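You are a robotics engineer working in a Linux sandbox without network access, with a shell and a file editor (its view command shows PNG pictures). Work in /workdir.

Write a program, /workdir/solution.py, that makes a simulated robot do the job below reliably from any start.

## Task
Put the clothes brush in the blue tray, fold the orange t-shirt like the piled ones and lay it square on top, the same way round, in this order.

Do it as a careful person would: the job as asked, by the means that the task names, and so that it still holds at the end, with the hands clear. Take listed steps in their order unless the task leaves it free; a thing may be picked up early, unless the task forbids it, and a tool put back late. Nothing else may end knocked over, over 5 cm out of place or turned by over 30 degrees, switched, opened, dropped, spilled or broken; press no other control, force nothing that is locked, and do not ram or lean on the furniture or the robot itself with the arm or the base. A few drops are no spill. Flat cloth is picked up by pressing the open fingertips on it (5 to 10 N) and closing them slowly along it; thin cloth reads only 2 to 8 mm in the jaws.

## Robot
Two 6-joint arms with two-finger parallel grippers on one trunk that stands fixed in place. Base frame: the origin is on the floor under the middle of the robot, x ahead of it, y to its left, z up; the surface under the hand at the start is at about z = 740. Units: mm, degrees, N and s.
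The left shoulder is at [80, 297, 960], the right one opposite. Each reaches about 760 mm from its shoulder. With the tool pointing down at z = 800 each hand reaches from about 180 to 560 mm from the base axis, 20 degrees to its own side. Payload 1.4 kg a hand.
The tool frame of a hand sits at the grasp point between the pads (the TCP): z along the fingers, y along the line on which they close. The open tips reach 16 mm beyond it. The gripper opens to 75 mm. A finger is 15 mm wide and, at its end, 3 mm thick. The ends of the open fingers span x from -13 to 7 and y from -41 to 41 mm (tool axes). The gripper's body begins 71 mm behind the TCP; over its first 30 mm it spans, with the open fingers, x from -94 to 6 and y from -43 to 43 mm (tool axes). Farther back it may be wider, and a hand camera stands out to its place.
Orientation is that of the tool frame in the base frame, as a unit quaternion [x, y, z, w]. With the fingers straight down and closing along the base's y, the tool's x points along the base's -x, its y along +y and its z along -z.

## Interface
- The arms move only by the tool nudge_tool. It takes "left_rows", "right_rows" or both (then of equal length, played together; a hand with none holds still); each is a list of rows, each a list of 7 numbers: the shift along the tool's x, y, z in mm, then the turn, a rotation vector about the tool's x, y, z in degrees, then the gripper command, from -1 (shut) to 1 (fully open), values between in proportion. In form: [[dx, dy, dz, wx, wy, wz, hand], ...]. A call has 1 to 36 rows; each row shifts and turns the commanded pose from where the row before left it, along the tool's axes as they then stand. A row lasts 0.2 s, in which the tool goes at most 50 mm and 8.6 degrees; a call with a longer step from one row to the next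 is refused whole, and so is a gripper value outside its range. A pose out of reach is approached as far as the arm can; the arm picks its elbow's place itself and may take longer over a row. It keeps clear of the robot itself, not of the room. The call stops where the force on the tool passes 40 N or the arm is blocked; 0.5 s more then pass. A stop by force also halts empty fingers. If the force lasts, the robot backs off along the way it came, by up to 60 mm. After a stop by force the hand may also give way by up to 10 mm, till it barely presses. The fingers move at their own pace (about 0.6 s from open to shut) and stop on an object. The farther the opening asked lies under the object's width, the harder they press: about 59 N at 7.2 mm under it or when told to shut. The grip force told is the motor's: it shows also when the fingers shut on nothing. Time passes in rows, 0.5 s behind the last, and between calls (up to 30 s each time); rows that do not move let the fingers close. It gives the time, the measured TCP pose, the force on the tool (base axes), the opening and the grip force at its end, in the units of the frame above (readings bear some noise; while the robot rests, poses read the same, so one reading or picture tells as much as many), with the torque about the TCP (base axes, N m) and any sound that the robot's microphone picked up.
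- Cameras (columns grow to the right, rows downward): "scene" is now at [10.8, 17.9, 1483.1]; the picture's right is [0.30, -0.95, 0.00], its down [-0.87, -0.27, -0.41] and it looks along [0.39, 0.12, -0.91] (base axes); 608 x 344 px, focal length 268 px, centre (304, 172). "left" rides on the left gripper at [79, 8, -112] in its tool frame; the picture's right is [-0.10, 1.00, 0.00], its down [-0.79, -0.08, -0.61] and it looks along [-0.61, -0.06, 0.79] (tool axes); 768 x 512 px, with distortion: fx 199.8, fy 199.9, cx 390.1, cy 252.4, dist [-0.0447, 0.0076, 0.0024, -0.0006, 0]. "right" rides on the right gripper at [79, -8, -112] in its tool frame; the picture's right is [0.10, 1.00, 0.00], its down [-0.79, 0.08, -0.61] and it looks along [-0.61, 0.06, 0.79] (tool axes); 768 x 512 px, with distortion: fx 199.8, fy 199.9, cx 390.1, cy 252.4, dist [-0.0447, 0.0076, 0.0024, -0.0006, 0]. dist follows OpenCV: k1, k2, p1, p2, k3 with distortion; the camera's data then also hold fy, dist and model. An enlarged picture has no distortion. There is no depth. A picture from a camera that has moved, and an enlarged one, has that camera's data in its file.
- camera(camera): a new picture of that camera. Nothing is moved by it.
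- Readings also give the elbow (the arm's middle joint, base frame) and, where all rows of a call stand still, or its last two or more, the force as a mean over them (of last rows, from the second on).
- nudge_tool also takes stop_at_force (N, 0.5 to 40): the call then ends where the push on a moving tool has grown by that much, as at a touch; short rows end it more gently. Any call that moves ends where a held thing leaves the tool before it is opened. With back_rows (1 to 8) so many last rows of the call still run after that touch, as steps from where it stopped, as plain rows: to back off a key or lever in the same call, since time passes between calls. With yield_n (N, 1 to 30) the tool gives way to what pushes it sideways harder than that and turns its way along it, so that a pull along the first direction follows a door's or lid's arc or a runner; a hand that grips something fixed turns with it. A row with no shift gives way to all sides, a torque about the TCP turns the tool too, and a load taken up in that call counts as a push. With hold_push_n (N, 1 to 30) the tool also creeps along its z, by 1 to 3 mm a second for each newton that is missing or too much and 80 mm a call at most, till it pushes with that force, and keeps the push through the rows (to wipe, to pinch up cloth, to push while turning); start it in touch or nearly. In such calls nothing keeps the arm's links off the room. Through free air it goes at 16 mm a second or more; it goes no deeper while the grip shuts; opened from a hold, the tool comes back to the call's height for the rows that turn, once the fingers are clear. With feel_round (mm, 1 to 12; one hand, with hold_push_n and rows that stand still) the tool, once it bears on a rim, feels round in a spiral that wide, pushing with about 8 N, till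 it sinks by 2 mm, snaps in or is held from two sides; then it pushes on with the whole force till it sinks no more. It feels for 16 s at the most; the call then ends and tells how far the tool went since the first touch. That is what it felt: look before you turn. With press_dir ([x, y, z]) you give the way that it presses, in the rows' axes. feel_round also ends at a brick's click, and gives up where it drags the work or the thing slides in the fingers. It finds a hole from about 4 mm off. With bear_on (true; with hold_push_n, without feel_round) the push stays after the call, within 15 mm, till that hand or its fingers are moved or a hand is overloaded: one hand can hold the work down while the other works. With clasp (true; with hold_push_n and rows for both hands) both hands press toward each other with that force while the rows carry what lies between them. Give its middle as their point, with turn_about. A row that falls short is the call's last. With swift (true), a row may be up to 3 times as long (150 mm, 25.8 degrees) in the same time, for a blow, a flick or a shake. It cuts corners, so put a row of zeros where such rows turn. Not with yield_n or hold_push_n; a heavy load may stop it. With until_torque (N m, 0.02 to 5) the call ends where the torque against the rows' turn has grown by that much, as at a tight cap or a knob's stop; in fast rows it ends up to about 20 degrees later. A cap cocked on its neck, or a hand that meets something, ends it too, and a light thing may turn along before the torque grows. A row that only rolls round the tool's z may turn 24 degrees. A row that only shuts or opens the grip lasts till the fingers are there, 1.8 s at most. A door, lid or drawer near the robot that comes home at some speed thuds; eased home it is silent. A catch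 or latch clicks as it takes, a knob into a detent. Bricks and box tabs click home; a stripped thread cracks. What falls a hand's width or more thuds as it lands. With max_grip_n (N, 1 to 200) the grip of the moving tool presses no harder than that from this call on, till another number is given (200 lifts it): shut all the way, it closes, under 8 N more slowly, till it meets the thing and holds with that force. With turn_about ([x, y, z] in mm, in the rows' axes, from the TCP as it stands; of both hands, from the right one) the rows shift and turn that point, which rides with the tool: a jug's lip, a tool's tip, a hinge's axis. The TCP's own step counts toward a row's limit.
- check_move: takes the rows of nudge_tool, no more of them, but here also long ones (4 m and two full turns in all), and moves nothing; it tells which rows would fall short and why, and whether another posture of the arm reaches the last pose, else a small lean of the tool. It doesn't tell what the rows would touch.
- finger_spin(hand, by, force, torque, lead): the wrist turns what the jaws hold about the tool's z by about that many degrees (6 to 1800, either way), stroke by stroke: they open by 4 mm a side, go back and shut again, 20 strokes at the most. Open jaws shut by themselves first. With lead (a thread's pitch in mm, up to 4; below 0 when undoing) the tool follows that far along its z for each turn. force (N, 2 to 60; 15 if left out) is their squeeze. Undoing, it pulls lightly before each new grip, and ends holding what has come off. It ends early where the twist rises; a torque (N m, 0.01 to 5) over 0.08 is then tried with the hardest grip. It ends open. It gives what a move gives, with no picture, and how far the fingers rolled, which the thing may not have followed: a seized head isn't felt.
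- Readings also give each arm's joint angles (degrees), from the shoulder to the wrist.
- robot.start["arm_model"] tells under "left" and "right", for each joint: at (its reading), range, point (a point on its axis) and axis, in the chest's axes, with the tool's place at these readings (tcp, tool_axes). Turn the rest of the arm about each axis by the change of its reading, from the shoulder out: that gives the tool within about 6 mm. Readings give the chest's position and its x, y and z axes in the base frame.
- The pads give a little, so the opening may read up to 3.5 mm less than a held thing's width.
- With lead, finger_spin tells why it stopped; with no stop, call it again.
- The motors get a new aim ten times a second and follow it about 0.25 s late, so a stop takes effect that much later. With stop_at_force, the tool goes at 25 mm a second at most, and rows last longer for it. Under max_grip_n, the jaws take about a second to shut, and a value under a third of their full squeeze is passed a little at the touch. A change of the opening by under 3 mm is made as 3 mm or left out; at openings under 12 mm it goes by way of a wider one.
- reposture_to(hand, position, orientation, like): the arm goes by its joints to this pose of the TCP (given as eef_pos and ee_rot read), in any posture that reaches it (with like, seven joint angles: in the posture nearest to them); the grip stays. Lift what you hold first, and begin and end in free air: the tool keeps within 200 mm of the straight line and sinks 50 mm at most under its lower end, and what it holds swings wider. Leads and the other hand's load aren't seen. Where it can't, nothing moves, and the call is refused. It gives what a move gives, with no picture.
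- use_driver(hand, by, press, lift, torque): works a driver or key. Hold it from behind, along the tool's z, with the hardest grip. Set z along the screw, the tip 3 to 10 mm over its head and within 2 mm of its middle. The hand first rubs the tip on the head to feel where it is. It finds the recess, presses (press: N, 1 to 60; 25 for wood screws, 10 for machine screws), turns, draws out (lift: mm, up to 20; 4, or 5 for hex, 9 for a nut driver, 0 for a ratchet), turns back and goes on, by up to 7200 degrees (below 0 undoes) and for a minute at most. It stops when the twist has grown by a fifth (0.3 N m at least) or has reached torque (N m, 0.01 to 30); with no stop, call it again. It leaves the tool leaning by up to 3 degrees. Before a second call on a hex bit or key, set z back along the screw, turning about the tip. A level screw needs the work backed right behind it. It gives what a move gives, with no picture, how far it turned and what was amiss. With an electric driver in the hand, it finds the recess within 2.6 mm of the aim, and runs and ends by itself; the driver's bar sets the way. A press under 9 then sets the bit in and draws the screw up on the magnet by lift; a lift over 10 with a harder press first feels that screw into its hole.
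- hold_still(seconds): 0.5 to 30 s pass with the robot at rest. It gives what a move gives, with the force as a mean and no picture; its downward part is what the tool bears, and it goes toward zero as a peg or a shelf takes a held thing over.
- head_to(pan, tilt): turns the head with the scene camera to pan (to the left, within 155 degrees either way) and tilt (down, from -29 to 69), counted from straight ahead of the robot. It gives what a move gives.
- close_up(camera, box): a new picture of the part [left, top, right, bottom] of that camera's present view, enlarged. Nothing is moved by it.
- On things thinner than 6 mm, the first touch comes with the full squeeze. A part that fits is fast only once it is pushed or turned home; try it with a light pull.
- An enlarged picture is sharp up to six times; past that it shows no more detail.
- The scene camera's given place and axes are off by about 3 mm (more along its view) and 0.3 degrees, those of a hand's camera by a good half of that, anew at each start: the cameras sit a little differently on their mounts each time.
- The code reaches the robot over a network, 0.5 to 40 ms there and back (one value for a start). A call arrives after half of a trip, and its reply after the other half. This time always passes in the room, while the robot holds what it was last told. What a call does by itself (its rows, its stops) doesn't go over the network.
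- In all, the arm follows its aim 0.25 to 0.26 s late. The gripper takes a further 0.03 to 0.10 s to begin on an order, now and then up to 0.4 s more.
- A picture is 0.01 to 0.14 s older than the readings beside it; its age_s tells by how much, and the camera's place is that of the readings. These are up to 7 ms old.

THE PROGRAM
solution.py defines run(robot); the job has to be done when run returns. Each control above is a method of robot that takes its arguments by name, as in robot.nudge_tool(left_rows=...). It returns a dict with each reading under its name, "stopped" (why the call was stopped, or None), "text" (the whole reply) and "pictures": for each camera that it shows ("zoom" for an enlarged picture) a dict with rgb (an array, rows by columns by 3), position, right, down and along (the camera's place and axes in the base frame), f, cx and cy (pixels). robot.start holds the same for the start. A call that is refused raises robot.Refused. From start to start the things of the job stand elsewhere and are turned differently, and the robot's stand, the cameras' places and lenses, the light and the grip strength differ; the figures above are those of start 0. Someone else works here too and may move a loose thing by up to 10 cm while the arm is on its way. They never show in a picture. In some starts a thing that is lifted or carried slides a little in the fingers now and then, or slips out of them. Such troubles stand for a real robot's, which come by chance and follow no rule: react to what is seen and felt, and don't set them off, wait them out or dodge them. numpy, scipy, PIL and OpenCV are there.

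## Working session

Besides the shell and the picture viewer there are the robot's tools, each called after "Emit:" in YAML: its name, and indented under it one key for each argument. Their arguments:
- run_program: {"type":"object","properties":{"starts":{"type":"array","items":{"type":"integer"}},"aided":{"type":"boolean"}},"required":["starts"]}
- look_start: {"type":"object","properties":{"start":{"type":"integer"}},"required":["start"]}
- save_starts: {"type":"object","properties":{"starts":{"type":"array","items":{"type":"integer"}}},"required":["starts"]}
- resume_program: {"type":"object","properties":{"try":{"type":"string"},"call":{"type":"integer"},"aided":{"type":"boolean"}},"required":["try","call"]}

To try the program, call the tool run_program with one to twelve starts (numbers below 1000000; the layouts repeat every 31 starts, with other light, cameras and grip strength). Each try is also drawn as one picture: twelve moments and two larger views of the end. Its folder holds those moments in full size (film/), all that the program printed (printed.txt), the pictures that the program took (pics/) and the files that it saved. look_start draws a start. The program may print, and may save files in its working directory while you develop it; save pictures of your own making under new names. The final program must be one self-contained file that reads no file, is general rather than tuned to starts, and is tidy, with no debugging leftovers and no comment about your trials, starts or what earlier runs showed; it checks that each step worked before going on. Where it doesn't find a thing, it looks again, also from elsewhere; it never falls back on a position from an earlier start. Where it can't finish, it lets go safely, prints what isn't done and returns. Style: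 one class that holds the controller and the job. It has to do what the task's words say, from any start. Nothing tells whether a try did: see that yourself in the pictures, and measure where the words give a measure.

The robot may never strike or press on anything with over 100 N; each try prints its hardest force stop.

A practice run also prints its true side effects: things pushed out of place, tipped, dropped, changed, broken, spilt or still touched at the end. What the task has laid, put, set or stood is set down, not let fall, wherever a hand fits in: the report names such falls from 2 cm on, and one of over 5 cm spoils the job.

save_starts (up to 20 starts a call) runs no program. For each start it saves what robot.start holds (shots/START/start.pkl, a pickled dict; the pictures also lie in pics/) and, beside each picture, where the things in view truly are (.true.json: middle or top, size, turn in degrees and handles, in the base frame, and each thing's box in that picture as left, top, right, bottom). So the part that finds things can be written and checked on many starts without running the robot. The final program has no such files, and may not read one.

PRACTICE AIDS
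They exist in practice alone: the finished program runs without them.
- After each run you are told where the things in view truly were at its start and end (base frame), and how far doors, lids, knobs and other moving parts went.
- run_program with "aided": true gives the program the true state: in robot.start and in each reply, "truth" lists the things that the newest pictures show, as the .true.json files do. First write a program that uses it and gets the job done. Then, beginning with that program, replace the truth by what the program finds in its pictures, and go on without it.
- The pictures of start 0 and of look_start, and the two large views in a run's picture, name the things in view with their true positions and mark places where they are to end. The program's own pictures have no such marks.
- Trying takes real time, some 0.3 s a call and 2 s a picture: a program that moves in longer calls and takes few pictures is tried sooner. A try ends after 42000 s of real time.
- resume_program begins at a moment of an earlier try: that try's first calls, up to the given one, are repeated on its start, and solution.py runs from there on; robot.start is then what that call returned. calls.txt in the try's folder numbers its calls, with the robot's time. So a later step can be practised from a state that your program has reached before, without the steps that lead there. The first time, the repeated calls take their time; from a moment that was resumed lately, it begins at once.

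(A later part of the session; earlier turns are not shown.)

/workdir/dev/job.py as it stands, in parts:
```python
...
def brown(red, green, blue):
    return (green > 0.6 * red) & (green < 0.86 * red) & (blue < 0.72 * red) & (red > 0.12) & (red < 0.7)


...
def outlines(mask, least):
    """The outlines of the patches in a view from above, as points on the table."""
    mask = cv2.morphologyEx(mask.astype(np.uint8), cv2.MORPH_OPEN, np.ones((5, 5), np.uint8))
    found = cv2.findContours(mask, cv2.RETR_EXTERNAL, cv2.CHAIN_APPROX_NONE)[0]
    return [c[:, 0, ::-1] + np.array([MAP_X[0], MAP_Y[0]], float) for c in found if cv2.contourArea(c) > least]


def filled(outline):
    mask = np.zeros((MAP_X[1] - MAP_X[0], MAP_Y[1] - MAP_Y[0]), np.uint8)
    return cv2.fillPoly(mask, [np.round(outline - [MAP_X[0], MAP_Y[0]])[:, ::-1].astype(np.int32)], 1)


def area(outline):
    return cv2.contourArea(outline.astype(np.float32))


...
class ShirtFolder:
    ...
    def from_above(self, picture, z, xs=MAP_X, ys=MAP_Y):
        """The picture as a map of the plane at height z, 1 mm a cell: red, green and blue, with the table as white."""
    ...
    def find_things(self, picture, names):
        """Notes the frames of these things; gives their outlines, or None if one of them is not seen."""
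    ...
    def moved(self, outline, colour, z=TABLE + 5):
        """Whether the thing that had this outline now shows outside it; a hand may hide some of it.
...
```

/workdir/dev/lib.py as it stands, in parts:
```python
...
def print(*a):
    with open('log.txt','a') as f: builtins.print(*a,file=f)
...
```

```bash
cd /workdir/dev; cat > dmv.py <<'EOF'
import sys, json, glob, re, os, numpy as np, cv2
from PIL import Image
from multiprocessing import Pool
sys.path.insert(0,'.')
import job as J, job_v13 as O
def load(p):
    d=json.load(open(p[:-4]+'.json')); 
    d={k:(np.array(v) if isinstance(v,list) else v) for k,v in d.items()}
    d['rgb']=np.array(Image.open(p).convert('RGB'))
    return d
def one(d):
    pics=sorted(glob.glob(d+'/pics/*.png'))
    rights=[i for i,p in enumerate(pics) if p.endswith('_right.png')]
    if len(rights)<6: return d,None
    z=[p for p in pics[rights[5]:] if p.endswith('zoom.png')]
    out=[]
    for M in (O,J):
        S=M.ShirtFolder.__new__(M.ShirtFolder); S.arms={'right':{'points':np.array([[80,-297,960.]])}}; S.things={}; S.alarms=[]; S.view=None
        f=S.find_things(load(z[0]),('brush','tray','pile'))
        if f is None: return d,'nofind'
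        S.photograph=lambda v: load(z[1]); out.append(S.moved(f['brush'],M.brown,M.TABLE+23))
    # size of stray brown patches near the brush
    beside=cv2.distanceTransform(1-J.filled(f['brush']),cv2.DIST_L2,3); st=[]
    for patch in J.outlines(J.brown(*S.from_above(load(z[1]),J.TABLE+23)),50):
        sp=beside[J.filled(patch)>0]
        if sp.min()<70 and np.sum(sp>8)>30: st.append((int(J.area(patch)),int(np.sum(sp>8))))
    return d,(out,st)
if __name__=='__main__':
    ds=sorted(d for r in ('05','06') for d in glob.glob(f'../runs/{r}*_start*'))
    with Pool(4) as P:
        n=0
        for d,r in P.imap(one,ds):
            n+=1
            if r is None: continue
            if r=='nofind' or any(r[0]) or r[1]: print(os.path.basename(d),r)
        print(n)
EOF
python dmv.py
```

```text
054_start752 ([False, False], [(51, 66)])
054_start754 ([False, False], [(156, 190)])
058_start761 ([False, False], [(208, 240)])
058_start764 ([False, False], [(191, 223)])
063_start776 ([True, True], [(2550, 1069)])
063_start778 ([False, False], [(146, 172)])
063_start783 ([False, False], [(57, 74)])
063_start786 ([False, False], [(67, 84)])
065_start799 ([False, False], [(111, 139)])
065_start809 ([False, False], [(124, 149)])
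068_start814 ([False, False], [(115, 139)])
068_start816 ([False, False], [(79, 99)])
068_start817 ([True, False], [(366, 404), (335, 378), (84, 105)])
98
```

```bash
cd /workdir; cp dev/job.py solution.py; python -c "import solution"; awk 'length>120' solution.py | wc -l
```

```text
0
```

Emit:
run_program:
  starts: [817,819,821,823,824,825,826,827,828,829,830,831]

```text
start 817: the program ran to its end; ended at 256 s after 115 calls; force stops 0; side effects: none; picture: runs/069_start817/film.png
truly, at the start (base frame, mm): clothes brush middle [251.0, -50.0, 757.0], turned -2.0 degrees; tee tray top [611.0, -224.0, 744.0], turned -123.0 degrees; orange t-shirt middle [454.0, 240.0, 742.0], its own corners (two of the hem, then the upper outer ends) [[204.0, 45.0, 742.0], [185.0, 409.0, 743.0], [567.0, 521.0, 743.0], [595.0, -27.0, 743.0]], the middle of its top edge [678.0, 252.0, 742.0], 100% lying open; folded club shirt middle [325.0, -258.0, 771.0], turned -89.0 degrees; folded club shirt middle [323.0, -266.0, 750.0], turned -91.0 degrees; blue tray middle [611.0, -224.0, 751.0], turned -123.0 degrees; paper tape roll middle [224.0, 560.0, 752.0], turned -90.0 degrees
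truly, at the end (base frame, mm): clothes brush middle [611.0, -225.0, 761.0], turned 60.0 degrees; tee tray top [611.0, -224.0, 744.0], turned -123.0 degrees; orange t-shirt middle [312.0, -263.0, 793.0], its own corners (two of the hem, then the upper outer ends) [[433.0, -184.0, 791.0], [425.0, -309.0, 788.0], [351.0, -221.0, 794.0], [352.0, -307.0, 791.0]], the middle of its top edge [437.0, -271.0, 783.0], 29% lying open; paper tape roll middle [224.0, 560.0, 752.0], turned -90.0 degrees; remote middle [249.0, -620.0, 749.0], turned -10.0 degrees; preamp middle [389.0, -630.0, 751.0], turned -98.0 degrees; mailer left inner wall middle [306.0, -741.0, 741.0], turned to 0.0 degrees (shut 90.0, open 0.0); mailer left wall top middle [306.0, -775.0, 741.0], turned to 0.0 degrees (shut 90.0, open 0.0); mailer left outer wall middle [306.0, -810.0, 741.0], turned to -0.0 degrees (shut 90.0, open 0.0); folded club shirt middle [325.0, -258.0, 771.0], turned -89.0 degrees; folded club shirt middle [323.0, -266.0, 750.0], turned -91.0 degrees; mailer left back ear middle [395.0, -819.0, 741.0], turned to 0.0 degrees (shut 90.0, open 0.0); mailer left front ear middle [217.0, -819.0, 741.0], turned to -0.0 degrees (shut 90.0, open 0.0); badge carton middle [614.0, -420.0, 770.0], turned -90.0 degrees; mailer left lid wing middle [486.0, -830.0, 741.0], turned to 0.0 degrees (shut 90.0, open 0.0); mailer middle [306.0, -940.0, 741.0], turned -90.0 degrees
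truly, parts that move: mailer left inner wall turns from 90 (shut) to 0 (open) degrees: 0 at the start, 0 to 0 on the way, 0 at the end; mailer left back ear turns from 90 (shut) to 0 (open) degrees: 0 at the start, 0 to 0 on the way, 0 at the end; mailer left lid wing turns from 90 (shut) to 0 (open) degrees: 0 at the start, 0 to 0 on the way, 0 at the end; mailer left wall top turns from 90 (shut) to 0 (open) degrees: 0 at the start, 0 to 0 on the way, 0 at the end; mailer left outer wall turns from 90 (shut) to 0 (open) degrees: -0 at the start, -0 to -0 on the way, -0 at the end; mailer left front ear turns from 90 (shut) to 0 (open) degrees: -0 at the start, -0 to -0 on the way, -0 at the end

start 819: the program ran to its end; ended at 271 s after 122 calls; force stops 0; side effects: none; picture: runs/069_start819/film.png
truly, at the start (base frame, mm): clothes brush middle [342.0, -4.0, 757.0], turned -3.0 degrees; tee tray top [624.0, -212.0, 744.0], turned -85.0 degrees; orange t-shirt middle [504.0, 240.0, 742.0], its own corners (two of the hem, then the upper outer ends) [[254.0, 45.0, 742.0], [235.0, 409.0, 743.0], [617.0, 521.0, 743.0], [645.0, -27.0, 743.0]], the middle of its top edge [728.0, 252.0, 742.0], 100% lying open; folded club shirt middle [373.0, -271.0, 771.0], turned -86.0 degrees; folded club shirt middle [374.0, -277.0, 750.0], turned -89.0 degrees; paper tape roll middle [274.0, 560.0, 752.0], turned -90.0 degrees
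truly, at the end (base frame, mm): clothes brush middle [627.0, -213.0, 761.0], turned -87.0 degrees; tee tray top [624.0, -212.0, 744.0], turned -85.0 degrees; orange t-shirt middle [372.0, -277.0, 796.0], its own corners (two of the hem, then the upper outer ends) [[464.0, -216.0, 791.0], [478.0, -335.0, 787.0], [437.0, -266.0, 807.0], [421.0, -298.0, 787.0]], the middle of its top edge [498.0, -274.0, 777.0], 28% lying open; paper tape roll middle [274.0, 560.0, 752.0], turned -90.0 degrees; remote middle [299.0, -620.0, 749.0], turned -10.0 degrees; preamp middle [439.0, -630.0, 751.0], turned -98.0 degrees; mailer left inner wall middle [356.0, -741.0, 741.0], turned to 0.0 degrees (shut 90.0, open 0.0); mailer left wall top middle [356.0, -775.0, 741.0], turned to 0.0 degrees (shut 90.0, open 0.0); mailer left outer wall middle [356.0, -810.0, 741.0], turned to -0.0 degrees (shut 90.0, open 0.0); folded club shirt middle [373.0, -271.0, 771.0], turned -86.0 degrees; mailer left front ear middle [267.0, -819.0, 741.0], turned to -0.0 degrees (shut 90.0, open 0.0); folded club shirt middle [374.0, -277.0, 750.0], turned -89.0 degrees; mailer left back ear middle [445.0, -819.0, 741.0], turned to 0.0 degrees (shut 90.0, open 0.0); mailer left lid wing middle [536.0, -830.0, 741.0], turned to 0.0 degrees (shut 90.0, open 0.0); badge carton middle [664.0, -420.0, 770.0], turned -90.0 degrees; mailer front wall middle [266.0, -940.0, 741.0], turned to 0.0 degrees (shut 90.0, open 0.0)
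truly, parts that move: mailer left inner wall turns from 90 (shut) to 0 (open) degrees: 0 at the start, 0 to 0 on the way, 0 at the end; mailer left wall top turns from 90 (shut) to 0 (open) degrees: 0 at the start, 0 to 0 on the way, 0 at the end; mailer left outer wall turns from 90 (shut) to 0 (open) degrees: -0 at the start, -0 to -0 on the way, -0 at the end; mailer left back ear turns from 90 (shut) to 0 (open) degrees: 0 at the start, 0 to 0 on the way, 0 at the end; mailer left lid wing turns from 90 (shut) to 0 (open) degrees: 0 at the start, 0 to 0 on the way, 0 at the end; mailer left front ear turns from 90 (shut) to 0 (open) degrees: -0 at the start, -0 to -0 on the way, -0 at the end; mailer front wall turns from 90 (shut) to 0 (open) degrees: 0 at the start, 0 to 0 on the way, 0 at the end

start 821: the program ran to its end; ended at 258 s after 115 calls; force stops 0; side effects: none; picture: runs/069_start821/film.png
truly, at the start (base frame, mm): clothes brush middle [300.0, -65.0, 757.0], turned -31.0 degrees; tee tray top [612.0, -261.0, 744.0], turned -103.0 degrees; orange t-shirt middle [504.0, 190.0, 742.0], its own corners (two of the hem, then the upper outer ends) [[254.0, -5.0, 742.0], [235.0, 359.0, 743.0], [617.0, 471.0, 743.0], [645.0, -77.0, 743.0]], the middle of its top edge [728.0, 202.0, 742.0], 100% lying open; folded club shirt middle [374.0, -306.0, 771.0], turned -91.0 degrees; folded club shirt middle [371.0, -316.0, 750.0], turned -94.0 degrees; paper tape roll middle [274.0, 510.0, 752.0], turned -90.0 degrees
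truly, at the end (base frame, mm): clothes brush middle [614.0, -265.0, 761.0], turned -104.0 degrees; tee tray top [612.0, -261.0, 744.0], turned -103.0 degrees; orange t-shirt middle [365.0, -307.0, 794.0], its own corners (two of the hem, then the upper outer ends) [[488.0, -241.0, 786.0], [471.0, -379.0, 787.0], [417.0, -270.0, 800.0], [438.0, -336.0, 789.0]], the middle of its top edge [483.0, -317.0, 783.0], 27% lying open; paper tape roll middle [274.0, 510.0, 752.0], turned -90.0 degrees; remote middle [299.0, -670.0, 749.0], turned -10.0 degrees; preamp middle [439.0, -680.0, 751.0], turned -98.0 degrees; folded club shirt middle [374.0, -306.0, 771.0], turned -91.0 degrees; folded club shirt middle [371.0, -316.0, 750.0], turned -94.0 degrees; mailer left inner wall middle [356.0, -791.0, 741.0], turned to 0.0 degrees (shut 90.0, open 0.0); mailer left wall top middle [356.0, -825.0, 741.0], turned to 0.0 degrees (shut 90.0, open 0.0); mailer left outer wall middle [356.0, -860.0, 741.0], turned to -0.0 degrees (shut 90.0, open 0.0); mailer left front ear middle [267.0, -869.0, 741.0], turned to -0.0 degrees (shut 90.0, open 0.0); badge carton middle [664.0, -470.0, 770.0], turned -90.0 degrees; mailer left back ear middle [445.0, -869.0, 741.0], turned to 0.0 degrees (shut 90.0, open 0.0)
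truly, parts that move: mailer left inner wall turns from 90 (shut) to 0 (open) degrees: 0 at the start, 0 to 0 on the way, 0 at the end; mailer left wall top turns from 90 (shut) to 0 (open) degrees: 0 at the start, 0 to 0 on the way, 0 at the end; mailer left outer wall turns from 90 (shut) to 0 (open) degrees: -0 at the start, -0 to -0 on the way, -0 at the end; mailer left front ear turns from 90 (shut) to 0 (open) degrees: -0 at the start, -0 to -0 on the way, -0 at the end; mailer left back ear turns from 90 (shut) to 0 (open) degrees: 0 at the start, 0 to 0 on the way, 0 at the end

start 823: the program ran to its end; ended at 266 s after 113 calls; force stops 0; side effects: none; picture: runs/069_start823/film.png
truly, at the start (base frame, mm): clothes brush middle [397.0, -96.0, 757.0], turned -2.0 degrees; tee tray top [530.0, -252.0, 744.0], turned -93.0 degrees; orange t-shirt middle [454.0, 140.0, 742.0], its own corners (two of the hem, then the upper outer ends) [[204.0, -55.0, 742.0], [185.0, 309.0, 743.0], [567.0, 421.0, 743.0], [595.0, -127.0, 743.0]], the middle of its top edge [678.0, 152.0, 742.0], 100% lying open; folded club shirt middle [316.0, -367.0, 771.0], turned -88.0 degrees; blue tray middle [530.0, -252.0, 751.0], turned -93.0 degrees; folded club shirt middle [315.0, -374.0, 750.0], turned -90.0 degrees; paper tape roll middle [224.0, 460.0, 752.0], turned -90.0 degrees
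truly, at the end (base frame, mm): clothes brush middle [534.0, -261.0, 761.0], turned 86.0 degrees; tee tray top [530.0, -252.0, 744.0], turned -93.0 degrees; orange t-shirt middle [305.0, -366.0, 794.0], its own corners (two of the hem, then the upper outer ends) [[424.0, -321.0, 792.0], [438.0, -410.0, 795.0], [347.0, -318.0, 801.0], [355.0, -412.0, 792.0]], the middle of its top edge [422.0, -363.0, 792.0], 26% lying open; paper tape roll middle [224.0, 460.0, 752.0], turned -90.0 degrees; folded club shirt middle [316.0, -367.0, 771.0], turned -88.0 degrees; folded club shirt middle [315.0, -374.0, 750.0], turned -90.0 degrees; remote middle [249.0, -720.0, 749.0], turned -10.0 degrees; preamp middle [389.0, -730.0, 751.0], turned -98.0 degrees; mailer left inner wall middle [306.0, -841.0, 741.0], turned to 0.0 degrees (shut 90.0, open 0.0); badge carton middle [614.0, -520.0, 770.0], turned -90.0 degrees; mailer left wall top middle [306.0, -875.0, 741.0], turned to 0.0 degrees (shut 90.0, open 0.0); mailer left outer wall middle [306.0, -910.0, 741.0], turned to -0.0 degrees (shut 90.0, open 0.0); blue tray middle [530.0, -252.0, 751.0], turned -93.0 degrees; mailer left front ear middle [217.0, -919.0, 741.0], turned to -0.0 degrees (shut 90.0, open 0.0); mailer left back ear middle [395.0, -919.0, 741.0], turned to 0.0 degrees (shut 90.0, open 0.0)
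truly, parts that move: mailer left inner wall turns from 90 (shut) to 0 (open) degrees: 0 at the start, 0 to 0 on the way, 0 at the end; mailer left outer wall turns from 90 (shut) to 0 (open) degrees: -0 at the start, -0 to -0 on the way, -0 at the end; mailer left back ear turns from 90 (shut) to 0 (open) degrees: 0 at the start, 0 to 0 on the way, 0 at the end; mailer left front ear turns from 90 (shut) to 0 (open) degrees: -0 at the start, -0 to -0 on the way, -0 at the end; room door lever turns from 0 (shut) to 40 (open) degrees: -0 at the start, -0 to -0 on the way, -0 at the end; mailer left wall top turns from 90 (shut) to 0 (open) degrees: 0 at the start, 0 to 0 on the way, 0 at the end

start 824: the program ran to its end; ended at 283 s after 116 calls; force stops 0; side effects: none; picture: runs/069_start824/film.png
truly, at the start (base frame, mm): clothes brush middle [426.0, -173.0, 757.0], turned -28.0 degrees; orange t-shirt middle [500.0, 72.0, 742.0], its own corners (two of the hem, then the upper outer ends) [[252.0, -126.0, 742.0], [229.0, 238.0, 743.0], [609.0, 354.0, 743.0], [644.0, -193.0, 743.0]], the middle of its top edge [724.0, 86.0, 742.0], 100% lying open; folded club shirt middle [356.0, -413.0, 771.0], turned -88.0 degrees; folded club shirt middle [355.0, -420.0, 750.0], turned -90.0 degrees; blue tray middle [612.0, -322.0, 751.0], turned -96.0 degrees; paper tape roll middle [274.0, 410.0, 752.0], turned -90.0 degrees
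truly, at the end (base frame, mm): clothes brush middle [612.0, -320.0, 761.0], turned -97.0 degrees; tee tray top [612.0, -322.0, 744.0], turned -96.0 degrees; orange t-shirt middle [339.0, -409.0, 794.0], its own corners (two of the hem, then the upper outer ends) [[453.0, -384.0, 790.0], [470.0, -442.0, 788.0], [394.0, -365.0, 801.0], [398.0, -439.0, 793.0]], the middle of its top edge [455.0, -396.0, 792.0], 26% lying open; folded club shirt middle [356.0, -413.0, 771.0], turned -88.0 degrees; folded club shirt middle [355.0, -420.0, 750.0], turned -90.0 degrees; paper tape roll middle [274.0, 410.0, 752.0], turned -90.0 degrees; remote middle [299.0, -770.0, 749.0], turned -10.0 degrees; preamp middle [439.0, -780.0, 751.0], turned -98.0 degrees; mailer left inner wall middle [356.0, -891.0, 741.0], turned to 0.0 degrees (shut 90.0, open 0.0); badge carton middle [664.0, -570.0, 770.0], turned -90.0 degrees; mailer left wall top middle [356.0, -925.0, 741.0], turned to 0.0 degrees (shut 90.0, open 0.0); blue tray middle [612.0, -322.0, 751.0], turned -96.0 degrees
truly, parts that move: mailer left inner wall turns from 90 (shut) to 0 (open) degrees: 0 at the start, 0 to 0 on the way, 0 at the end; room door lever turns from 0 (shut) to 40 (open) degrees: -0 at the start, -0 to -0 on the way, -0 at the end; mailer left wall top turns from 90 (shut) to 0 (open) degrees: 0 at the start, 0 to 0 on the way, 0 at the end

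start 825: the program ran to its end; ended at 263 s after 117 calls; force stops 0; side effects: none; picture: runs/069_start825/film.png
truly, at the start (base frame, mm): clothes brush middle [316.0, -85.0, 757.0], turned -172.0 degrees; tee tray top [542.0, -168.0, 744.0], turned -74.0 degrees; orange t-shirt middle [454.0, 240.0, 742.0], its own corners (two of the hem, then the upper outer ends) [[204.0, 45.0, 742.0], [185.0, 409.0, 743.0], [567.0, 521.0, 743.0], [595.0, -27.0, 743.0]], the middle of its top edge [678.0, 252.0, 742.0], 100% lying open; folded club shirt middle [306.0, -269.0, 771.0], turned -87.0 degrees; folded club shirt middle [305.0, -276.0, 750.0], turned -90.0 degrees; blue tray middle [542.0, -168.0, 751.0], turned -74.0 degrees; paper tape roll middle [224.0, 560.0, 752.0], turned -90.0 degrees
truly, at the end (base frame, mm): clothes brush middle [541.0, -161.0, 761.0], turned 106.0 degrees; tee tray top [542.0, -168.0, 744.0], turned -74.0 degrees; orange t-shirt middle [302.0, -266.0, 794.0], its own corners (two of the hem, then the upper outer ends) [[404.0, -210.0, 789.0], [426.0, -331.0, 791.0], [340.0, -237.0, 792.0], [358.0, -299.0, 795.0]], the middle of its top edge [424.0, -256.0, 781.0], 28% lying open; paper tape roll middle [224.0, 560.0, 752.0], turned -90.0 degrees; remote middle [249.0, -620.0, 749.0], turned -10.0 degrees; preamp middle [389.0, -630.0, 751.0], turned -98.0 degrees; mailer left inner wall middle [306.0, -741.0, 741.0], turned to 0.0 degrees (shut 90.0, open 0.0); mailer left wall top middle [306.0, -775.0, 741.0], turned to 0.0 degrees (shut 90.0, open 0.0); mailer left outer wall middle [306.0, -810.0, 741.0], turned to -0.0 degrees (shut 90.0, open 0.0); folded club shirt middle [306.0, -269.0,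 771.0], turned -87.0 degrees; folded club shirt middle [305.0, -276.0, 750.0], turned -90.0 degrees; mailer left back ear middle [395.0, -819.0, 741.0], turned to 0.0 degrees (shut 90.0, open 0.0); mailer left front ear middle [217.0, -819.0, 741.0], turned to -0.0 degrees (shut 90.0, open 0.0); badge carton middle [614.0, -420.0, 770.0], turned -90.0 degrees; mailer left lid wing middle [486.0, -830.0, 741.0], turned to 0.0 degrees (shut 90.0, open 0.0); mailer middle [306.0, -940.0, 741.0], turned -90.0 degrees
truly, parts that move: mailer left inner wall turns from 90 (shut) to 0 (open) degrees: 0 at the start, 0 to 0 on the way, 0 at the end; mailer left back ear turns from 90 (shut) to 0 (open) degrees: 0 at the start, 0 to 0 on the way, 0 at the end; mailer left lid wing turns from 90 (shut) to 0 (open) degrees: 0 at the start, 0 to 0 on the way, 0 at the end; mailer left wall top turns from 90 (shut) to 0 (open) degrees: 0 at the start, 0 to 0 on the way, 0 at the end; mailer left outer wall turns from 90 (shut) to 0 (open) degrees: -0 at the start, -0 to -0 on the way, -0 at the end; mailer back wall turns from 90 (shut) to 0 (open) degrees: -0 at the start, -0 to -0 on the way, -0 at the end; mailer left front ear turns from 90 (shut) to 0 (open) degrees: -0 at the start, -0 to -0 on the way, -0 at the end

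start 826: the program ran to its end; ended at 284 s after 116 calls; force stops 0; side effects: none; picture: runs/069_start826/film.png
truly, at the start (base frame, mm): clothes brush middle [322.0, -185.0, 757.0], turned -36.0 degrees; tee tray top [550.0, -260.0, 744.0], turned -90.0 degrees; orange t-shirt middle [454.0, 140.0, 742.0], its own corners (two of the hem, then the upper outer ends) [[204.0, -55.0, 742.0], [185.0, 309.0, 743.0], [567.0, 421.0, 743.0], [595.0, -127.0, 743.0]], the middle of its top edge [678.0, 152.0, 742.0], 100% lying open; folded club shirt middle [316.0, -389.0, 771.0], turned -82.0 degrees; blue tray middle [550.0, -260.0, 751.0], turned -90.0 degrees; folded club shirt middle [318.0, -392.0, 750.0], turned -85.0 degrees
truly, at the end (base frame, mm): clothes brush middle [551.0, -265.0, 761.0], turned 90.0 degrees; tee tray top [550.0, -260.0, 744.0], turned -90.0 degrees; orange t-shirt middle [298.0, -387.0, 796.0], its own corners (two of the hem, then the upper outer ends) [[413.0, -326.0, 787.0], [419.0, -417.0, 788.0], [338.0, -348.0, 802.0], [349.0, -437.0, 796.0]], the middle of its top edge [417.0, -377.0, 786.0], 27% lying open; paper tape roll middle [224.0, 460.0, 752.0], turned -90.0 degrees; folded club shirt middle [316.0, -389.0, 771.0], turned -82.0 degrees; folded club shirt middle [318.0, -392.0, 750.0], turned -85.0 degrees; remote middle [249.0, -720.0, 749.0], turned -10.0 degrees; preamp middle [389.0, -730.0, 751.0], turned -98.0 degrees; mailer left inner wall middle [306.0, -841.0, 741.0], turned to 0.0 degrees (shut 90.0, open 0.0); badge carton middle [614.0, -520.0, 770.0], turned -90.0 degrees; mailer left wall top middle [306.0, -875.0, 741.0], turned to 0.0 degrees (shut 90.0, open 0.0);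 mailer left outer wall middle [306.0, -910.0, 741.0], turned to -0.0 degrees (shut 90.0, open 0.0); mailer left front ear middle [217.0, -919.0, 741.0], turned to -0.0 degrees (shut 90.0, open 0.0); mailer left back ear middle [395.0, -919.0, 741.0], turned to 0.0 degrees (shut 90.0, open 0.0); blue tray middle [550.0, -260.0, 751.0], turned -90.0 degrees
truly, parts that move: mailer left inner wall turns from 90 (shut) to 0 (open) degrees: 0 at the start, 0 to 0 on the way, 0 at the end; mailer left wall top turns from 90 (shut) to 0 (open) degrees: 0 at the start, 0 to 0 on the way, 0 at the end; mailer left outer wall turns from 90 (shut) to 0 (open) degrees: -0 at the start, -0 to -0 on the way, -0 at the end; mailer left front ear turns from 90 (shut) to 0 (open) degrees: -0 at the start, -0 to -0 on the way, -0 at the end; mailer left back ear turns from 90 (shut) to 0 (open) degrees: 0 at the start, 0 to 0 on the way, 0 at the end; room door lever turns from 0 (shut) to 40 (open) degrees: -0 at the start, -0 to -0 on the way, -0 at the end

start 827: the program ran to its end; ended at 261 s after 115 calls; force stops 0; side effects: none; picture: runs/069_start827/film.png
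truly, at the start (base frame, mm): clothes brush middle [333.0, -129.0, 757.0], turned -9.0 degrees; tee tray top [589.0, -308.0, 744.0], turned -95.0 degrees; orange t-shirt middle [504.0, 190.0, 742.0], its own corners (two of the hem, then the upper outer ends) [[254.0, -5.0, 742.0], [235.0, 359.0, 743.0], [617.0, 471.0, 743.0], [645.0, -77.0, 743.0]], the middle of its top edge [728.0, 202.0, 742.0], 100% lying open; folded club shirt middle [370.0, -341.0, 771.0], turned -94.0 degrees; folded club shirt middle [367.0, -352.0, 750.0], turned -97.0 degrees; blue tray middle [589.0, -308.0, 751.0], turned -95.0 degrees
truly, at the end (base frame, mm): clothes brush middle [596.0, -314.0, 761.0], turned -95.0 degrees; tee tray top [589.0, -308.0, 744.0], turned -95.0 degrees; orange t-shirt middle [368.0, -336.0, 797.0], its own corners (two of the hem, then the upper outer ends) [[475.0, -320.0, 786.0], [461.0, -380.0, 799.0], [425.0, -316.0, 806.0], [427.0, -377.0, 814.0]], the middle of its top edge [485.0, -353.0, 783.0], 28% lying open; paper tape roll middle [274.0, 510.0, 752.0], turned -90.0 degrees; remote middle [299.0, -670.0, 749.0], turned -10.0 degrees; preamp middle [439.0, -680.0, 751.0], turned -98.0 degrees; folded club shirt middle [370.0, -341.0, 771.0], turned -94.0 degrees; folded club shirt middle [367.0, -352.0, 750.0], turned -97.0 degrees; mailer left inner wall middle [356.0, -791.0, 741.0], turned to 0.0 degrees (shut 90.0, open 0.0); mailer left wall top middle [356.0, -825.0, 741.0], turned to 0.0 degrees (shut 90.0, open 0.0); mailer left outer wall middle [356.0, -860.0, 741.0], turned to -0.0 degrees (shut 90.0, open 0.0); mailer left front ear middle [267.0, -869.0, 741.0], turned to -0.0 degrees (shut 90.0, open 0.0); mailer left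 back ear middle [445.0, -869.0, 741.0], turned to 0.0 degrees (shut 90.0, open 0.0); badge carton middle [664.0, -470.0, 770.0], turned -90.0 degrees; blue tray middle [589.0, -308.0, 751.0], turned -95.0 degrees
truly, parts that move: mailer left inner wall turns from 90 (shut) to 0 (open) degrees: 0 at the start, 0 to 0 on the way, 0 at the end; mailer left back ear turns from 90 (shut) to 0 (open) degrees: 0 at the start, 0 to 0 on the way, 0 at the end; mailer left outer wall turns from 90 (shut) to 0 (open) degrees: -0 at the start, -0 to -0 on the way, -0 at the end; mailer left front ear turns from 90 (shut) to 0 (open) degrees: -0 at the start, -0 to -0 on the way, -0 at the end; mailer left lid wing turns from 90 (shut) to 0 (open) degrees: 0 at the start, 0 to 0 on the way, 0 at the end; mailer left wall top turns from 90 (shut) to 0 (open) degrees: 0 at the start, 0 to 0 on the way, 0 at the end

start 828: the program ran to its end; ended at 268 s after 112 calls; force stops 0; side effects: none; picture: runs/069_start828/film.png
truly, at the start (base frame, mm): clothes brush middle [345.0, -53.0, 757.0], turned 24.0 degrees; tee tray top [548.0, -186.0, 744.0], turned -93.0 degrees; orange t-shirt middle [460.0, 222.0, 742.0], its own corners (two of the hem, then the upper outer ends) [[215.0, 20.0, 742.0], [187.0, 384.0, 742.0], [566.0, 505.0, 743.0], [608.0, -42.0, 743.0]], the middle of its top edge [683.0, 239.0, 742.0], 100% lying open; folded club shirt middle [322.0, -258.0, 771.0], turned -87.0 degrees; folded club shirt middle [321.0, -265.0, 750.0], turned -90.0 degrees; blue tray middle [548.0, -186.0, 751.0], turned -93.0 degrees; paper tape roll middle [224.0, 560.0, 752.0], turned -90.0 degrees
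truly, at the end (base frame, mm): clothes brush middle [553.0, -188.0, 761.0], turned 86.0 degrees; tee tray top [548.0, -186.0, 744.0], turned -93.0 degrees; orange t-shirt middle [302.0, -266.0, 796.0], its own corners (two of the hem, then the upper outer ends) [[393.0, -228.0, 786.0], [397.0, -292.0, 795.0], [328.0, -258.0, 794.0], [353.0, -309.0, 809.0]], the middle of its top edge [440.0, -275.0, 783.0], 29% lying open; paper tape roll middle [224.0, 560.0, 752.0], turned -90.0 degrees; remote middle [249.0, -620.0, 749.0], turned -10.0 degrees; preamp middle [389.0, -630.0, 751.0], turned -98.0 degrees; mailer left inner wall middle [306.0, -741.0, 741.0], turned to 0.0 degrees (shut 90.0, open 0.0); mailer left wall top middle [306.0, -775.0, 741.0], turned to 0.0 degrees (shut 90.0, open 0.0); folded club shirt middle [321.0, -258.0, 771.0], turned -87.0 degrees; mailer left outer wall middle [306.0, -810.0, 741.0], turned to -0.0 degrees (shut 90.0, open 0.0); folded club shirt middle [321.0, -265.0, 750.0], turned -90.0 degrees; mailer left back ear middle [395.0, -819.0, 741.0], turned to 0.0 degrees (shut 90.0, open 0.0); mailer left front ear middle [217.0, -819.0, 741.0], turned to -0.0 degrees (shut 90.0, open 0.0); badge carton middle [614.0, -420.0, 770.0], turned -90.0 degrees; mailer left lid wing middle [486.0, -830.0, 741.0], turned to 0.0 degrees (shut 90.0, open 0.0)
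truly, parts that move: mailer left inner wall turns from 90 (shut) to 0 (open) degrees: 0 at the start, 0 to 0 on the way, 0 at the end; mailer left lid wing turns from 90 (shut) to 0 (open) degrees: 0 at the start, 0 to 0 on the way, 0 at the end; mailer left outer wall turns from 90 (shut) to 0 (open) degrees: -0 at the start, -0 to -0 on the way, -0 at the end; mailer left back ear turns from 90 (shut) to 0 (open) degrees: 0 at the start, 0 to 0 on the way, 0 at the end; mailer left front ear turns from 90 (shut) to 0 (open) degrees: -0 at the start, -0 to -0 on the way, -0 at the end; mailer left wall top turns from 90 (shut) to 0 (open) degrees: 0 at the start, 0 to 0 on the way, 0 at the end

start 829: the program ran to its end; ended at 253 s after 116 calls; force stops 0; side effects: none; picture: runs/069_start829/film.png
truly, at the start (base frame, mm): clothes brush middle [375.0, -69.0, 757.0], turned 23.0 degrees; tee tray top [682.0, -152.0, 744.0], turned -78.0 degrees; orange t-shirt middle [554.0, 240.0, 742.0], its own corners (two of the hem, then the upper outer ends) [[304.0, 45.0, 742.0], [285.0, 409.0, 743.0], [667.0, 521.0, 743.0], [695.0, -27.0, 743.0]], the middle of its top edge [778.0, 252.0, 742.0], 100% lying open; folded club shirt middle [414.0, -285.0, 771.0], turned -85.0 degrees; folded club shirt middle [416.0, -291.0, 750.0], turned -88.0 degrees; blue tray middle [682.0, -152.0, 751.0], turned -78.0 degrees
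truly, at the end (base frame, mm): clothes brush middle [683.0, -155.0, 761.0], turned 107.0 degrees; tee tray top [671.0, -155.0, 744.0], turned -79.0 degrees; orange t-shirt middle [408.0, -291.0, 795.0], its own corners (two of the hem, then the upper outer ends) [[514.0, -254.0, 790.0], [517.0, -322.0, 788.0], [463.0, -261.0, 801.0], [469.0, -317.0, 801.0]], the middle of its top edge [528.0, -298.0, 783.0], 27% lying open; paper tape roll middle [324.0, 560.0, 752.0], turned -90.0 degrees; remote middle [349.0, -620.0, 749.0], turned -10.0 degrees; preamp middle [489.0, -630.0, 751.0], turned -98.0 degrees; mailer left inner wall middle [406.0, -741.0, 741.0], turned to 0.0 degrees (shut 90.0, open 0.0); mailer left wall top middle [406.0, -775.0, 741.0], turned to 0.0 degrees (shut 90.0, open 0.0); mailer left front ear middle [317.0, -819.0, 741.0], turned to -0.0 degrees (shut 90.0, open 0.0); mailer left outer wall middle [406.0, -810.0, 741.0], turned to -0.0 degrees (shut 90.0, open 0.0); folded club shirt middle [414.0, -285.0, 771.0], turned -86.0 degrees; folded club shirt middle [416.0, -291.0, 750.0], turned -88.0 degrees; mailer left back ear middle [495.0, -819.0, 741.0], turned to 0.0 degrees (shut 90.0, open 0.0); mailer front wall middle [316.0, -940.0, 741.0], turned to 0.0 degrees (shut 90.0, open 0.0)
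truly, parts that move: mailer left inner wall turns from 90 (shut) to 0 (open) degrees: 0 at the start, 0 to 0 on the way, 0 at the end; mailer left wall top turns from 90 (shut) to 0 (open) degrees: 0 at the start, 0 to 0 on the way, 0 at the end; mailer left front ear turns from 90 (shut) to 0 (open) degrees: -0 at the start, -0 to -0 on the way, -0 at the end; mailer left outer wall turns from 90 (shut) to 0 (open) degrees: -0 at the start, -0 to -0 on the way, -0 at the end; mailer left back ear turns from 90 (shut) to 0 (open) degrees: 0 at the start, 0 to 0 on the way, 0 at the end; mailer front wall turns from 90 (shut) to 0 (open) degrees: 0 at the start, 0 to 0 on the way, 0 at the end; mailer left lid wing turns from 90 (shut) to 0 (open) degrees: 0 at the start, 0 to 0 on the way, 0 at the end

start 830: the program ran to its end; ended at 265 s after 112 calls; force stops 0; side effects: none; picture: runs/069_start830/film.png
truly, at the start (base frame, mm): clothes brush middle [405.0, 44.0, 757.0], turned 11.0 degrees; tee tray top [627.0, -124.0, 744.0], turned -91.0 degrees; orange t-shirt middle [504.0, 290.0, 742.0], its own corners (two of the hem, then the upper outer ends) [[254.0, 95.0, 742.0], [235.0, 459.0, 743.0], [617.0, 571.0, 743.0], [645.0, 23.0, 743.0]], the middle of its top edge [728.0, 302.0, 742.0], 100% lying open; folded club shirt middle [366.0, -231.0, 771.0], turned -87.0 degrees; folded club shirt middle [366.0, -238.0, 750.0], turned -90.0 degrees; blue tray middle [627.0, -124.0, 751.0], turned -91.0 degrees; paper tape roll middle [274.0, 610.0, 752.0], turned -90.0 degrees
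truly, at the end (base frame, mm): clothes brush middle [633.0, -119.0, 761.0], turned -94.0 degrees; tee tray top [626.0, -124.0, 744.0], turned -91.0 degrees; orange t-shirt middle [351.0, -240.0, 793.0], its own corners (two of the hem, then the upper outer ends) [[459.0, -194.0, 788.0], [470.0, -296.0, 790.0], [400.0, -202.0, 803.0], [404.0, -269.0, 791.0]], the middle of its top edge [473.0, -245.0, 784.0], 28% lying open; remote middle [299.0, -570.0, 749.0], turned -10.0 degrees; paper tape roll middle [274.0, 610.0, 752.0], turned -90.0 degrees; preamp middle [439.0, -580.0, 751.0], turned -98.0 degrees; mailer left inner wall middle [356.0, -691.0, 741.0], turned to 0.0 degrees (shut 90.0, open 0.0); mailer left wall top middle [356.0, -725.0, 741.0], turned to 0.0 degrees (shut 90.0, open 0.0); mailer left outer wall middle [356.0, -760.0, 741.0], turned to -0.0 degrees (shut 90.0, open 0.0); mailer left front ear middle [267.0, -769.0, 741.0], turned to -0.0 degrees (shut 90.0, open 0.0); mailer left back ear middle [445.0, -769.0, 741.0], turned to 0.0 degrees (shut 90.0, open 0.0); folded club shirt middle [366.0, -231.0, 771.0], turned -87.0 degrees; folded club shirt middle [366.0, -238.0, 750.0], turned -90.0 degrees; mailer left lid wing middle [536.0, -780.0, 741.0], turned to 0.0 degrees (shut 90.0, open 0.0); mailer front wall middle [266.0, -890.0, 741.0], turned to 0.0 degrees (shut 90.0, open 0.0); mailer middle [356.0, -890.0, 741.0], turned -90.0 degrees
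truly, parts that move: mailer left inner wall turns from 90 (shut) to 0 (open) degrees: 0 at the start, 0 to 0 on the way, 0 at the end; mailer left wall top turns from 90 (shut) to 0 (open) degrees: 0 at the start, 0 to 0 on the way, 0 at the end; mailer left outer wall turns from 90 (shut) to 0 (open) degrees: -0 at the start, -0 to -0 on the way, -0 at the end; mailer left front ear turns from 90 (shut) to 0 (open) degrees: -0 at the start, -0 to -0 on the way, -0 at the end; mailer left back ear turns from 90 (shut) to 0 (open) degrees: 0 at the start, 0 to 0 on the way, 0 at the end; mailer left lid wing turns from 90 (shut) to 0 (open) degrees: 0 at the start, 0 to 0 on the way, 0 at the end; mailer front wall turns from 90 (shut) to 0 (open) degrees: 0 at the start, 0 to 0 on the way, 0 at the end; mailer back wall turns from 90 (shut) to 0 (open) degrees: -0 at the start, -0 to -0 on the way, -0 at the end

start 831: the program ran to its end; ended at 284 s after 121 calls; force stops 0; side effects: none; picture: runs/069_start831/film.png
truly, at the start (base frame, mm): clothes brush middle [297.0, -68.0, 757.0], turned 3.0 degrees; tee tray top [550.0, -153.0, 744.0], turned -104.0 degrees; orange t-shirt middle [454.0, 240.0, 742.0], its own corners (two of the hem, then the upper outer ends) [[204.0, 45.0, 742.0], [185.0, 409.0, 743.0], [567.0, 521.0, 743.0], [595.0, -27.0, 743.0]], the middle of its top edge [678.0, 252.0, 742.0], 100% lying open; folded club shirt middle [320.0, -272.0, 771.0], turned -84.0 degrees; folded club shirt middle [322.0, -277.0, 750.0], turned -87.0 degrees; blue tray middle [550.0, -153.0, 751.0], turned -104.0 degrees; paper tape roll middle [224.0, 560.0, 752.0], turned -90.0 degrees
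truly, at the end (base frame, mm): clothes brush middle [554.0, -151.0, 761.0], turned 77.0 degrees; tee tray top [550.0, -153.0, 744.0], turned -104.0 degrees; orange t-shirt middle [308.0, -273.0, 794.0], its own corners (two of the hem, then the upper outer ends) [[423.0, -211.0, 786.0], [408.0, -300.0, 796.0], [325.0, -217.0, 798.0], [370.0, -283.0, 790.0]], the middle of its top edge [435.0, -257.0, 783.0], 28% lying open; paper tape roll middle [224.0, 560.0, 752.0], turned -90.0 degrees; remote middle [249.0, -620.0, 749.0], turned -10.0 degrees; preamp middle [389.0, -630.0, 751.0], turned -98.0 degrees; mailer left inner wall middle [306.0, -741.0, 741.0], turned to 0.0 degrees (shut 90.0, open 0.0); mailer left wall top middle [306.0, -775.0, 741.0], turned to 0.0 degrees (shut 90.0, open 0.0); mailer left outer wall middle [306.0, -810.0, 741.0], turned to -0.0 degrees (shut 90.0, open 0.0); folded club shirt middle [319.0, -272.0, 771.0], turned -84.0 degrees; folded club shirt middle [322.0, -277.0, 750.0], turned -87.0 degrees; mailer left front ear middle [217.0, -819.0, 741.0], turned to -0.0 degrees (shut 90.0, open 0.0); mailer left back ear middle [395.0, -819.0, 741.0], turned to 0.0 degrees (shut 90.0, open 0.0); badge carton middle [614.0, -420.0, 770.0], turned -90.0 degrees; mailer left lid wing middle [486.0, -830.0, 741.0], turned to 0.0 degrees (shut 90.0, open 0.0); mailer middle [306.0, -940.0, 741.0], turned -90.0 degrees
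truly, parts that move: mailer left inner wall turns from 90 (shut) to 0 (open) degrees: 0 at the start, 0 to 0 on the way, 0 at the end; mailer left wall top turns from 90 (shut) to 0 (open) degrees: 0 at the start, 0 to 0 on the way, 0 at the end; mailer left outer wall turns from 90 (shut) to 0 (open) degrees: -0 at the start, -0 to -0 on the way, -0 at the end; mailer left front ear turns from 90 (shut) to 0 (open) degrees: -0 at the start, -0 to -0 on the way, -0 at the end; mailer left back ear turns from 90 (shut) to 0 (open) degrees: 0 at the start, 0 to 0 on the way, 0 at the end; mailer left lid wing turns from 90 (shut) to 0 (open) degrees: 0 at the start, 0 to 0 on the way, 0 at the end; mailer front wall turns from 90 (shut) to 0 (open) degrees: 0 at the start, 0 to 0 on the way, 0 at the end
```

```bash
cd /workdir/dev; cmp job.py ../solution.py && echo same; python fin.py 069; python meas.py 069; cat ../runs/069_start*/printed.txt; cat fin.py; cat meas.py
```

```text
same
069_start817 L11 right    6 left(shoulder)    6 width  226 far  -12 print [-33.   4.] turn  0.1
069_start819 L13 right   10 left(shoulder)    0 width  225 far   -8 print [ -5. -10.] turn  2.4
069_start821 L15 right   12 left(shoulder)   -2 width  225 far   -8 print [-25.  -3.] turn -2.7
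069_start823 L17 right    0 left(shoulder)    0 width  216 far    5 print [-30.  -6.] turn  2.7
069_start824 L18 right   -6 left(shoulder)    6 width  215 far  -11 print [-41.  -3.] turn  4.9
069_start825 L19 right    4 left(shoulder)    6 width  226 far    4 print [-15.   3.] turn  4.1
069_start826 L20 right    6 left(shoulder)   -2 width  218 far  -14 print [-32.  -1.] turn -0.1
069_start827 L21 right   -2 left(shoulder)    2 width  215 far  -16 print [-10.  -1.] turn -0.2
069_start828 L22 right   14 left(shoulder)   -8 width  222 far    0 print [-10. -21.] turn -0.8
069_start829 L23 right    6 left(shoulder)   -2 width  220 far   -2 print [-19. -15.] turn -2.8
069_start830 L24 right   16 left(shoulder)   -4 width  226 far  -10 print [-29. -15.] turn -2.4
069_start831 L25 right   -4 left(shoulder)    6 width  217 far   -5 print [-18.   0.] turn  1.0
# fin.py RUN... : the last enlarged picture of each try, mapped in the true frame of the pile
from dry import *
import vis,glob,sys,re,os
ims=[]; k=-1
for a in sys.argv[1:]:
  if a[0]=='-': k=int(a); continue
  for d in sorted(glob.glob(f'/workdir/runs/{a}*')):
    n=int(re.search(r'start(\d+)',d)[1]); P=layout(n)[0]['pile']
    p=vis.loadpic(sorted(glob.glob(f'{d}/pics/*zoom.png'))[k]); V,U=np.meshgrid(np.arange(150,-150,-1.),np.arange(165,-160,-1.))
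    px=vis.project(p,np.concatenate([placed(P,np.stack([U,V],-1)),U[...,None]*0+792],-1)).astype(np.float32)-.5
    im=cv2.remap(p['rgb'],px[...,0],px[...,1],cv2.INTER_LINEAR); w=np.percentile(im.reshape(-1,3),93,axis=0); im=np.clip(im*(215/w),0,255).astype(np.uint8)
    cv2.rectangle(im,(150-107,165-122),(150+107,165+122),(0,255,0))
    for sv in(-1,1):
        for su in(-1,1):
            c=(150+sv*132,165+su*147); cv2.line(im,c,(c[0]-sv*30,c[1]),(0,0,255)); cv2.line(im,c,(c[0],c[1]-su*30),(0,0,255))
    cv2.putText(im,f'{os.path.basename(d).replace("_start",":")} L{n%31}',(90,12),0,0.42,(0,0,0),1); ims.append(im)
cols=min(len(ims),6); ims+=[ims[0]*0]*(-len(ims)%cols)
vis.save('/workdir/dev/t.png',np.vstack([np.hstack(ims[i:i+cols]) for i in range(0,len(ims),cols)]))
# meas.py RUN... : edges of the top shirt against the true pile, from the last enlarged picture
from dry import *
import vis,glob,sys,re,os
for a in sys.argv[1:]:
  for d in sorted(glob.glob(f'/workdir/runs/{a}*')):
    n=int(re.search(r'start(\d+)',d)[1]); P=layout(n)[0]['pile']
    p=vis.loadpic(sorted(glob.glob(f'{d}/pics/*zoom.png'))[-1]); V,U=np.meshgrid(np.arange(170,-170,-1.),np.arange(175,-160,-1.))
    def at(z):
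        px=vis.project(p,np.concatenate([placed(P,np.stack([U,V],-1)),U[...,None]*0+z],-1)).astype(np.float32)-.5
        im=cv2.remap(p['rgb'],px[...,0],px[...,1],cv2.INTER_LINEAR).astype(np.float32); w=np.percentile(im.reshape(-1,3),93,axis=0)
        r,g,b=cv2.GaussianBlur(im/w,(0,0),1).transpose(2,0,1)
        m=cv2.morphologyEx(orange(r,g,b).astype(np.uint8),cv2.MORPH_OPEN,np.ones((5,5),np.uint8))
        c=max(cv2.findContours(m,cv2.RETR_EXTERNAL,cv2.CHAIN_APPROX_NONE)[0],key=cv2.contourArea)
        return cv2.fillPoly(m*0,[c],1)>0,b
    m,b=at(797); ml,_=at(785); mt,b=at(803)
    ins=cv2.distanceTransform(mt.astype(np.uint8),cv2.DIST_L2,3)>28; w=np.maximum(b-np.median(b[ins])-.1,0)[ins]
    pts=np.c_[U[ins],V[ins]]; line=np.linalg.eigh(np.cov(pts.T,aweights=w))[1][:,1]
    right=-V[m].min()-107.5; left=V[ml&(U>70)].max()-107.5
    print(os.path.basename(d),f'L{n%31:2d} right {right:4.0f} left(shoulder) {left:4.0f} width {215+right+left:4.0f} far {U[m].max()-122:4.0f} print {np.average(pts,0,w).round()} turn {wrapped(heading(line)-90,180):4.1f}')
```

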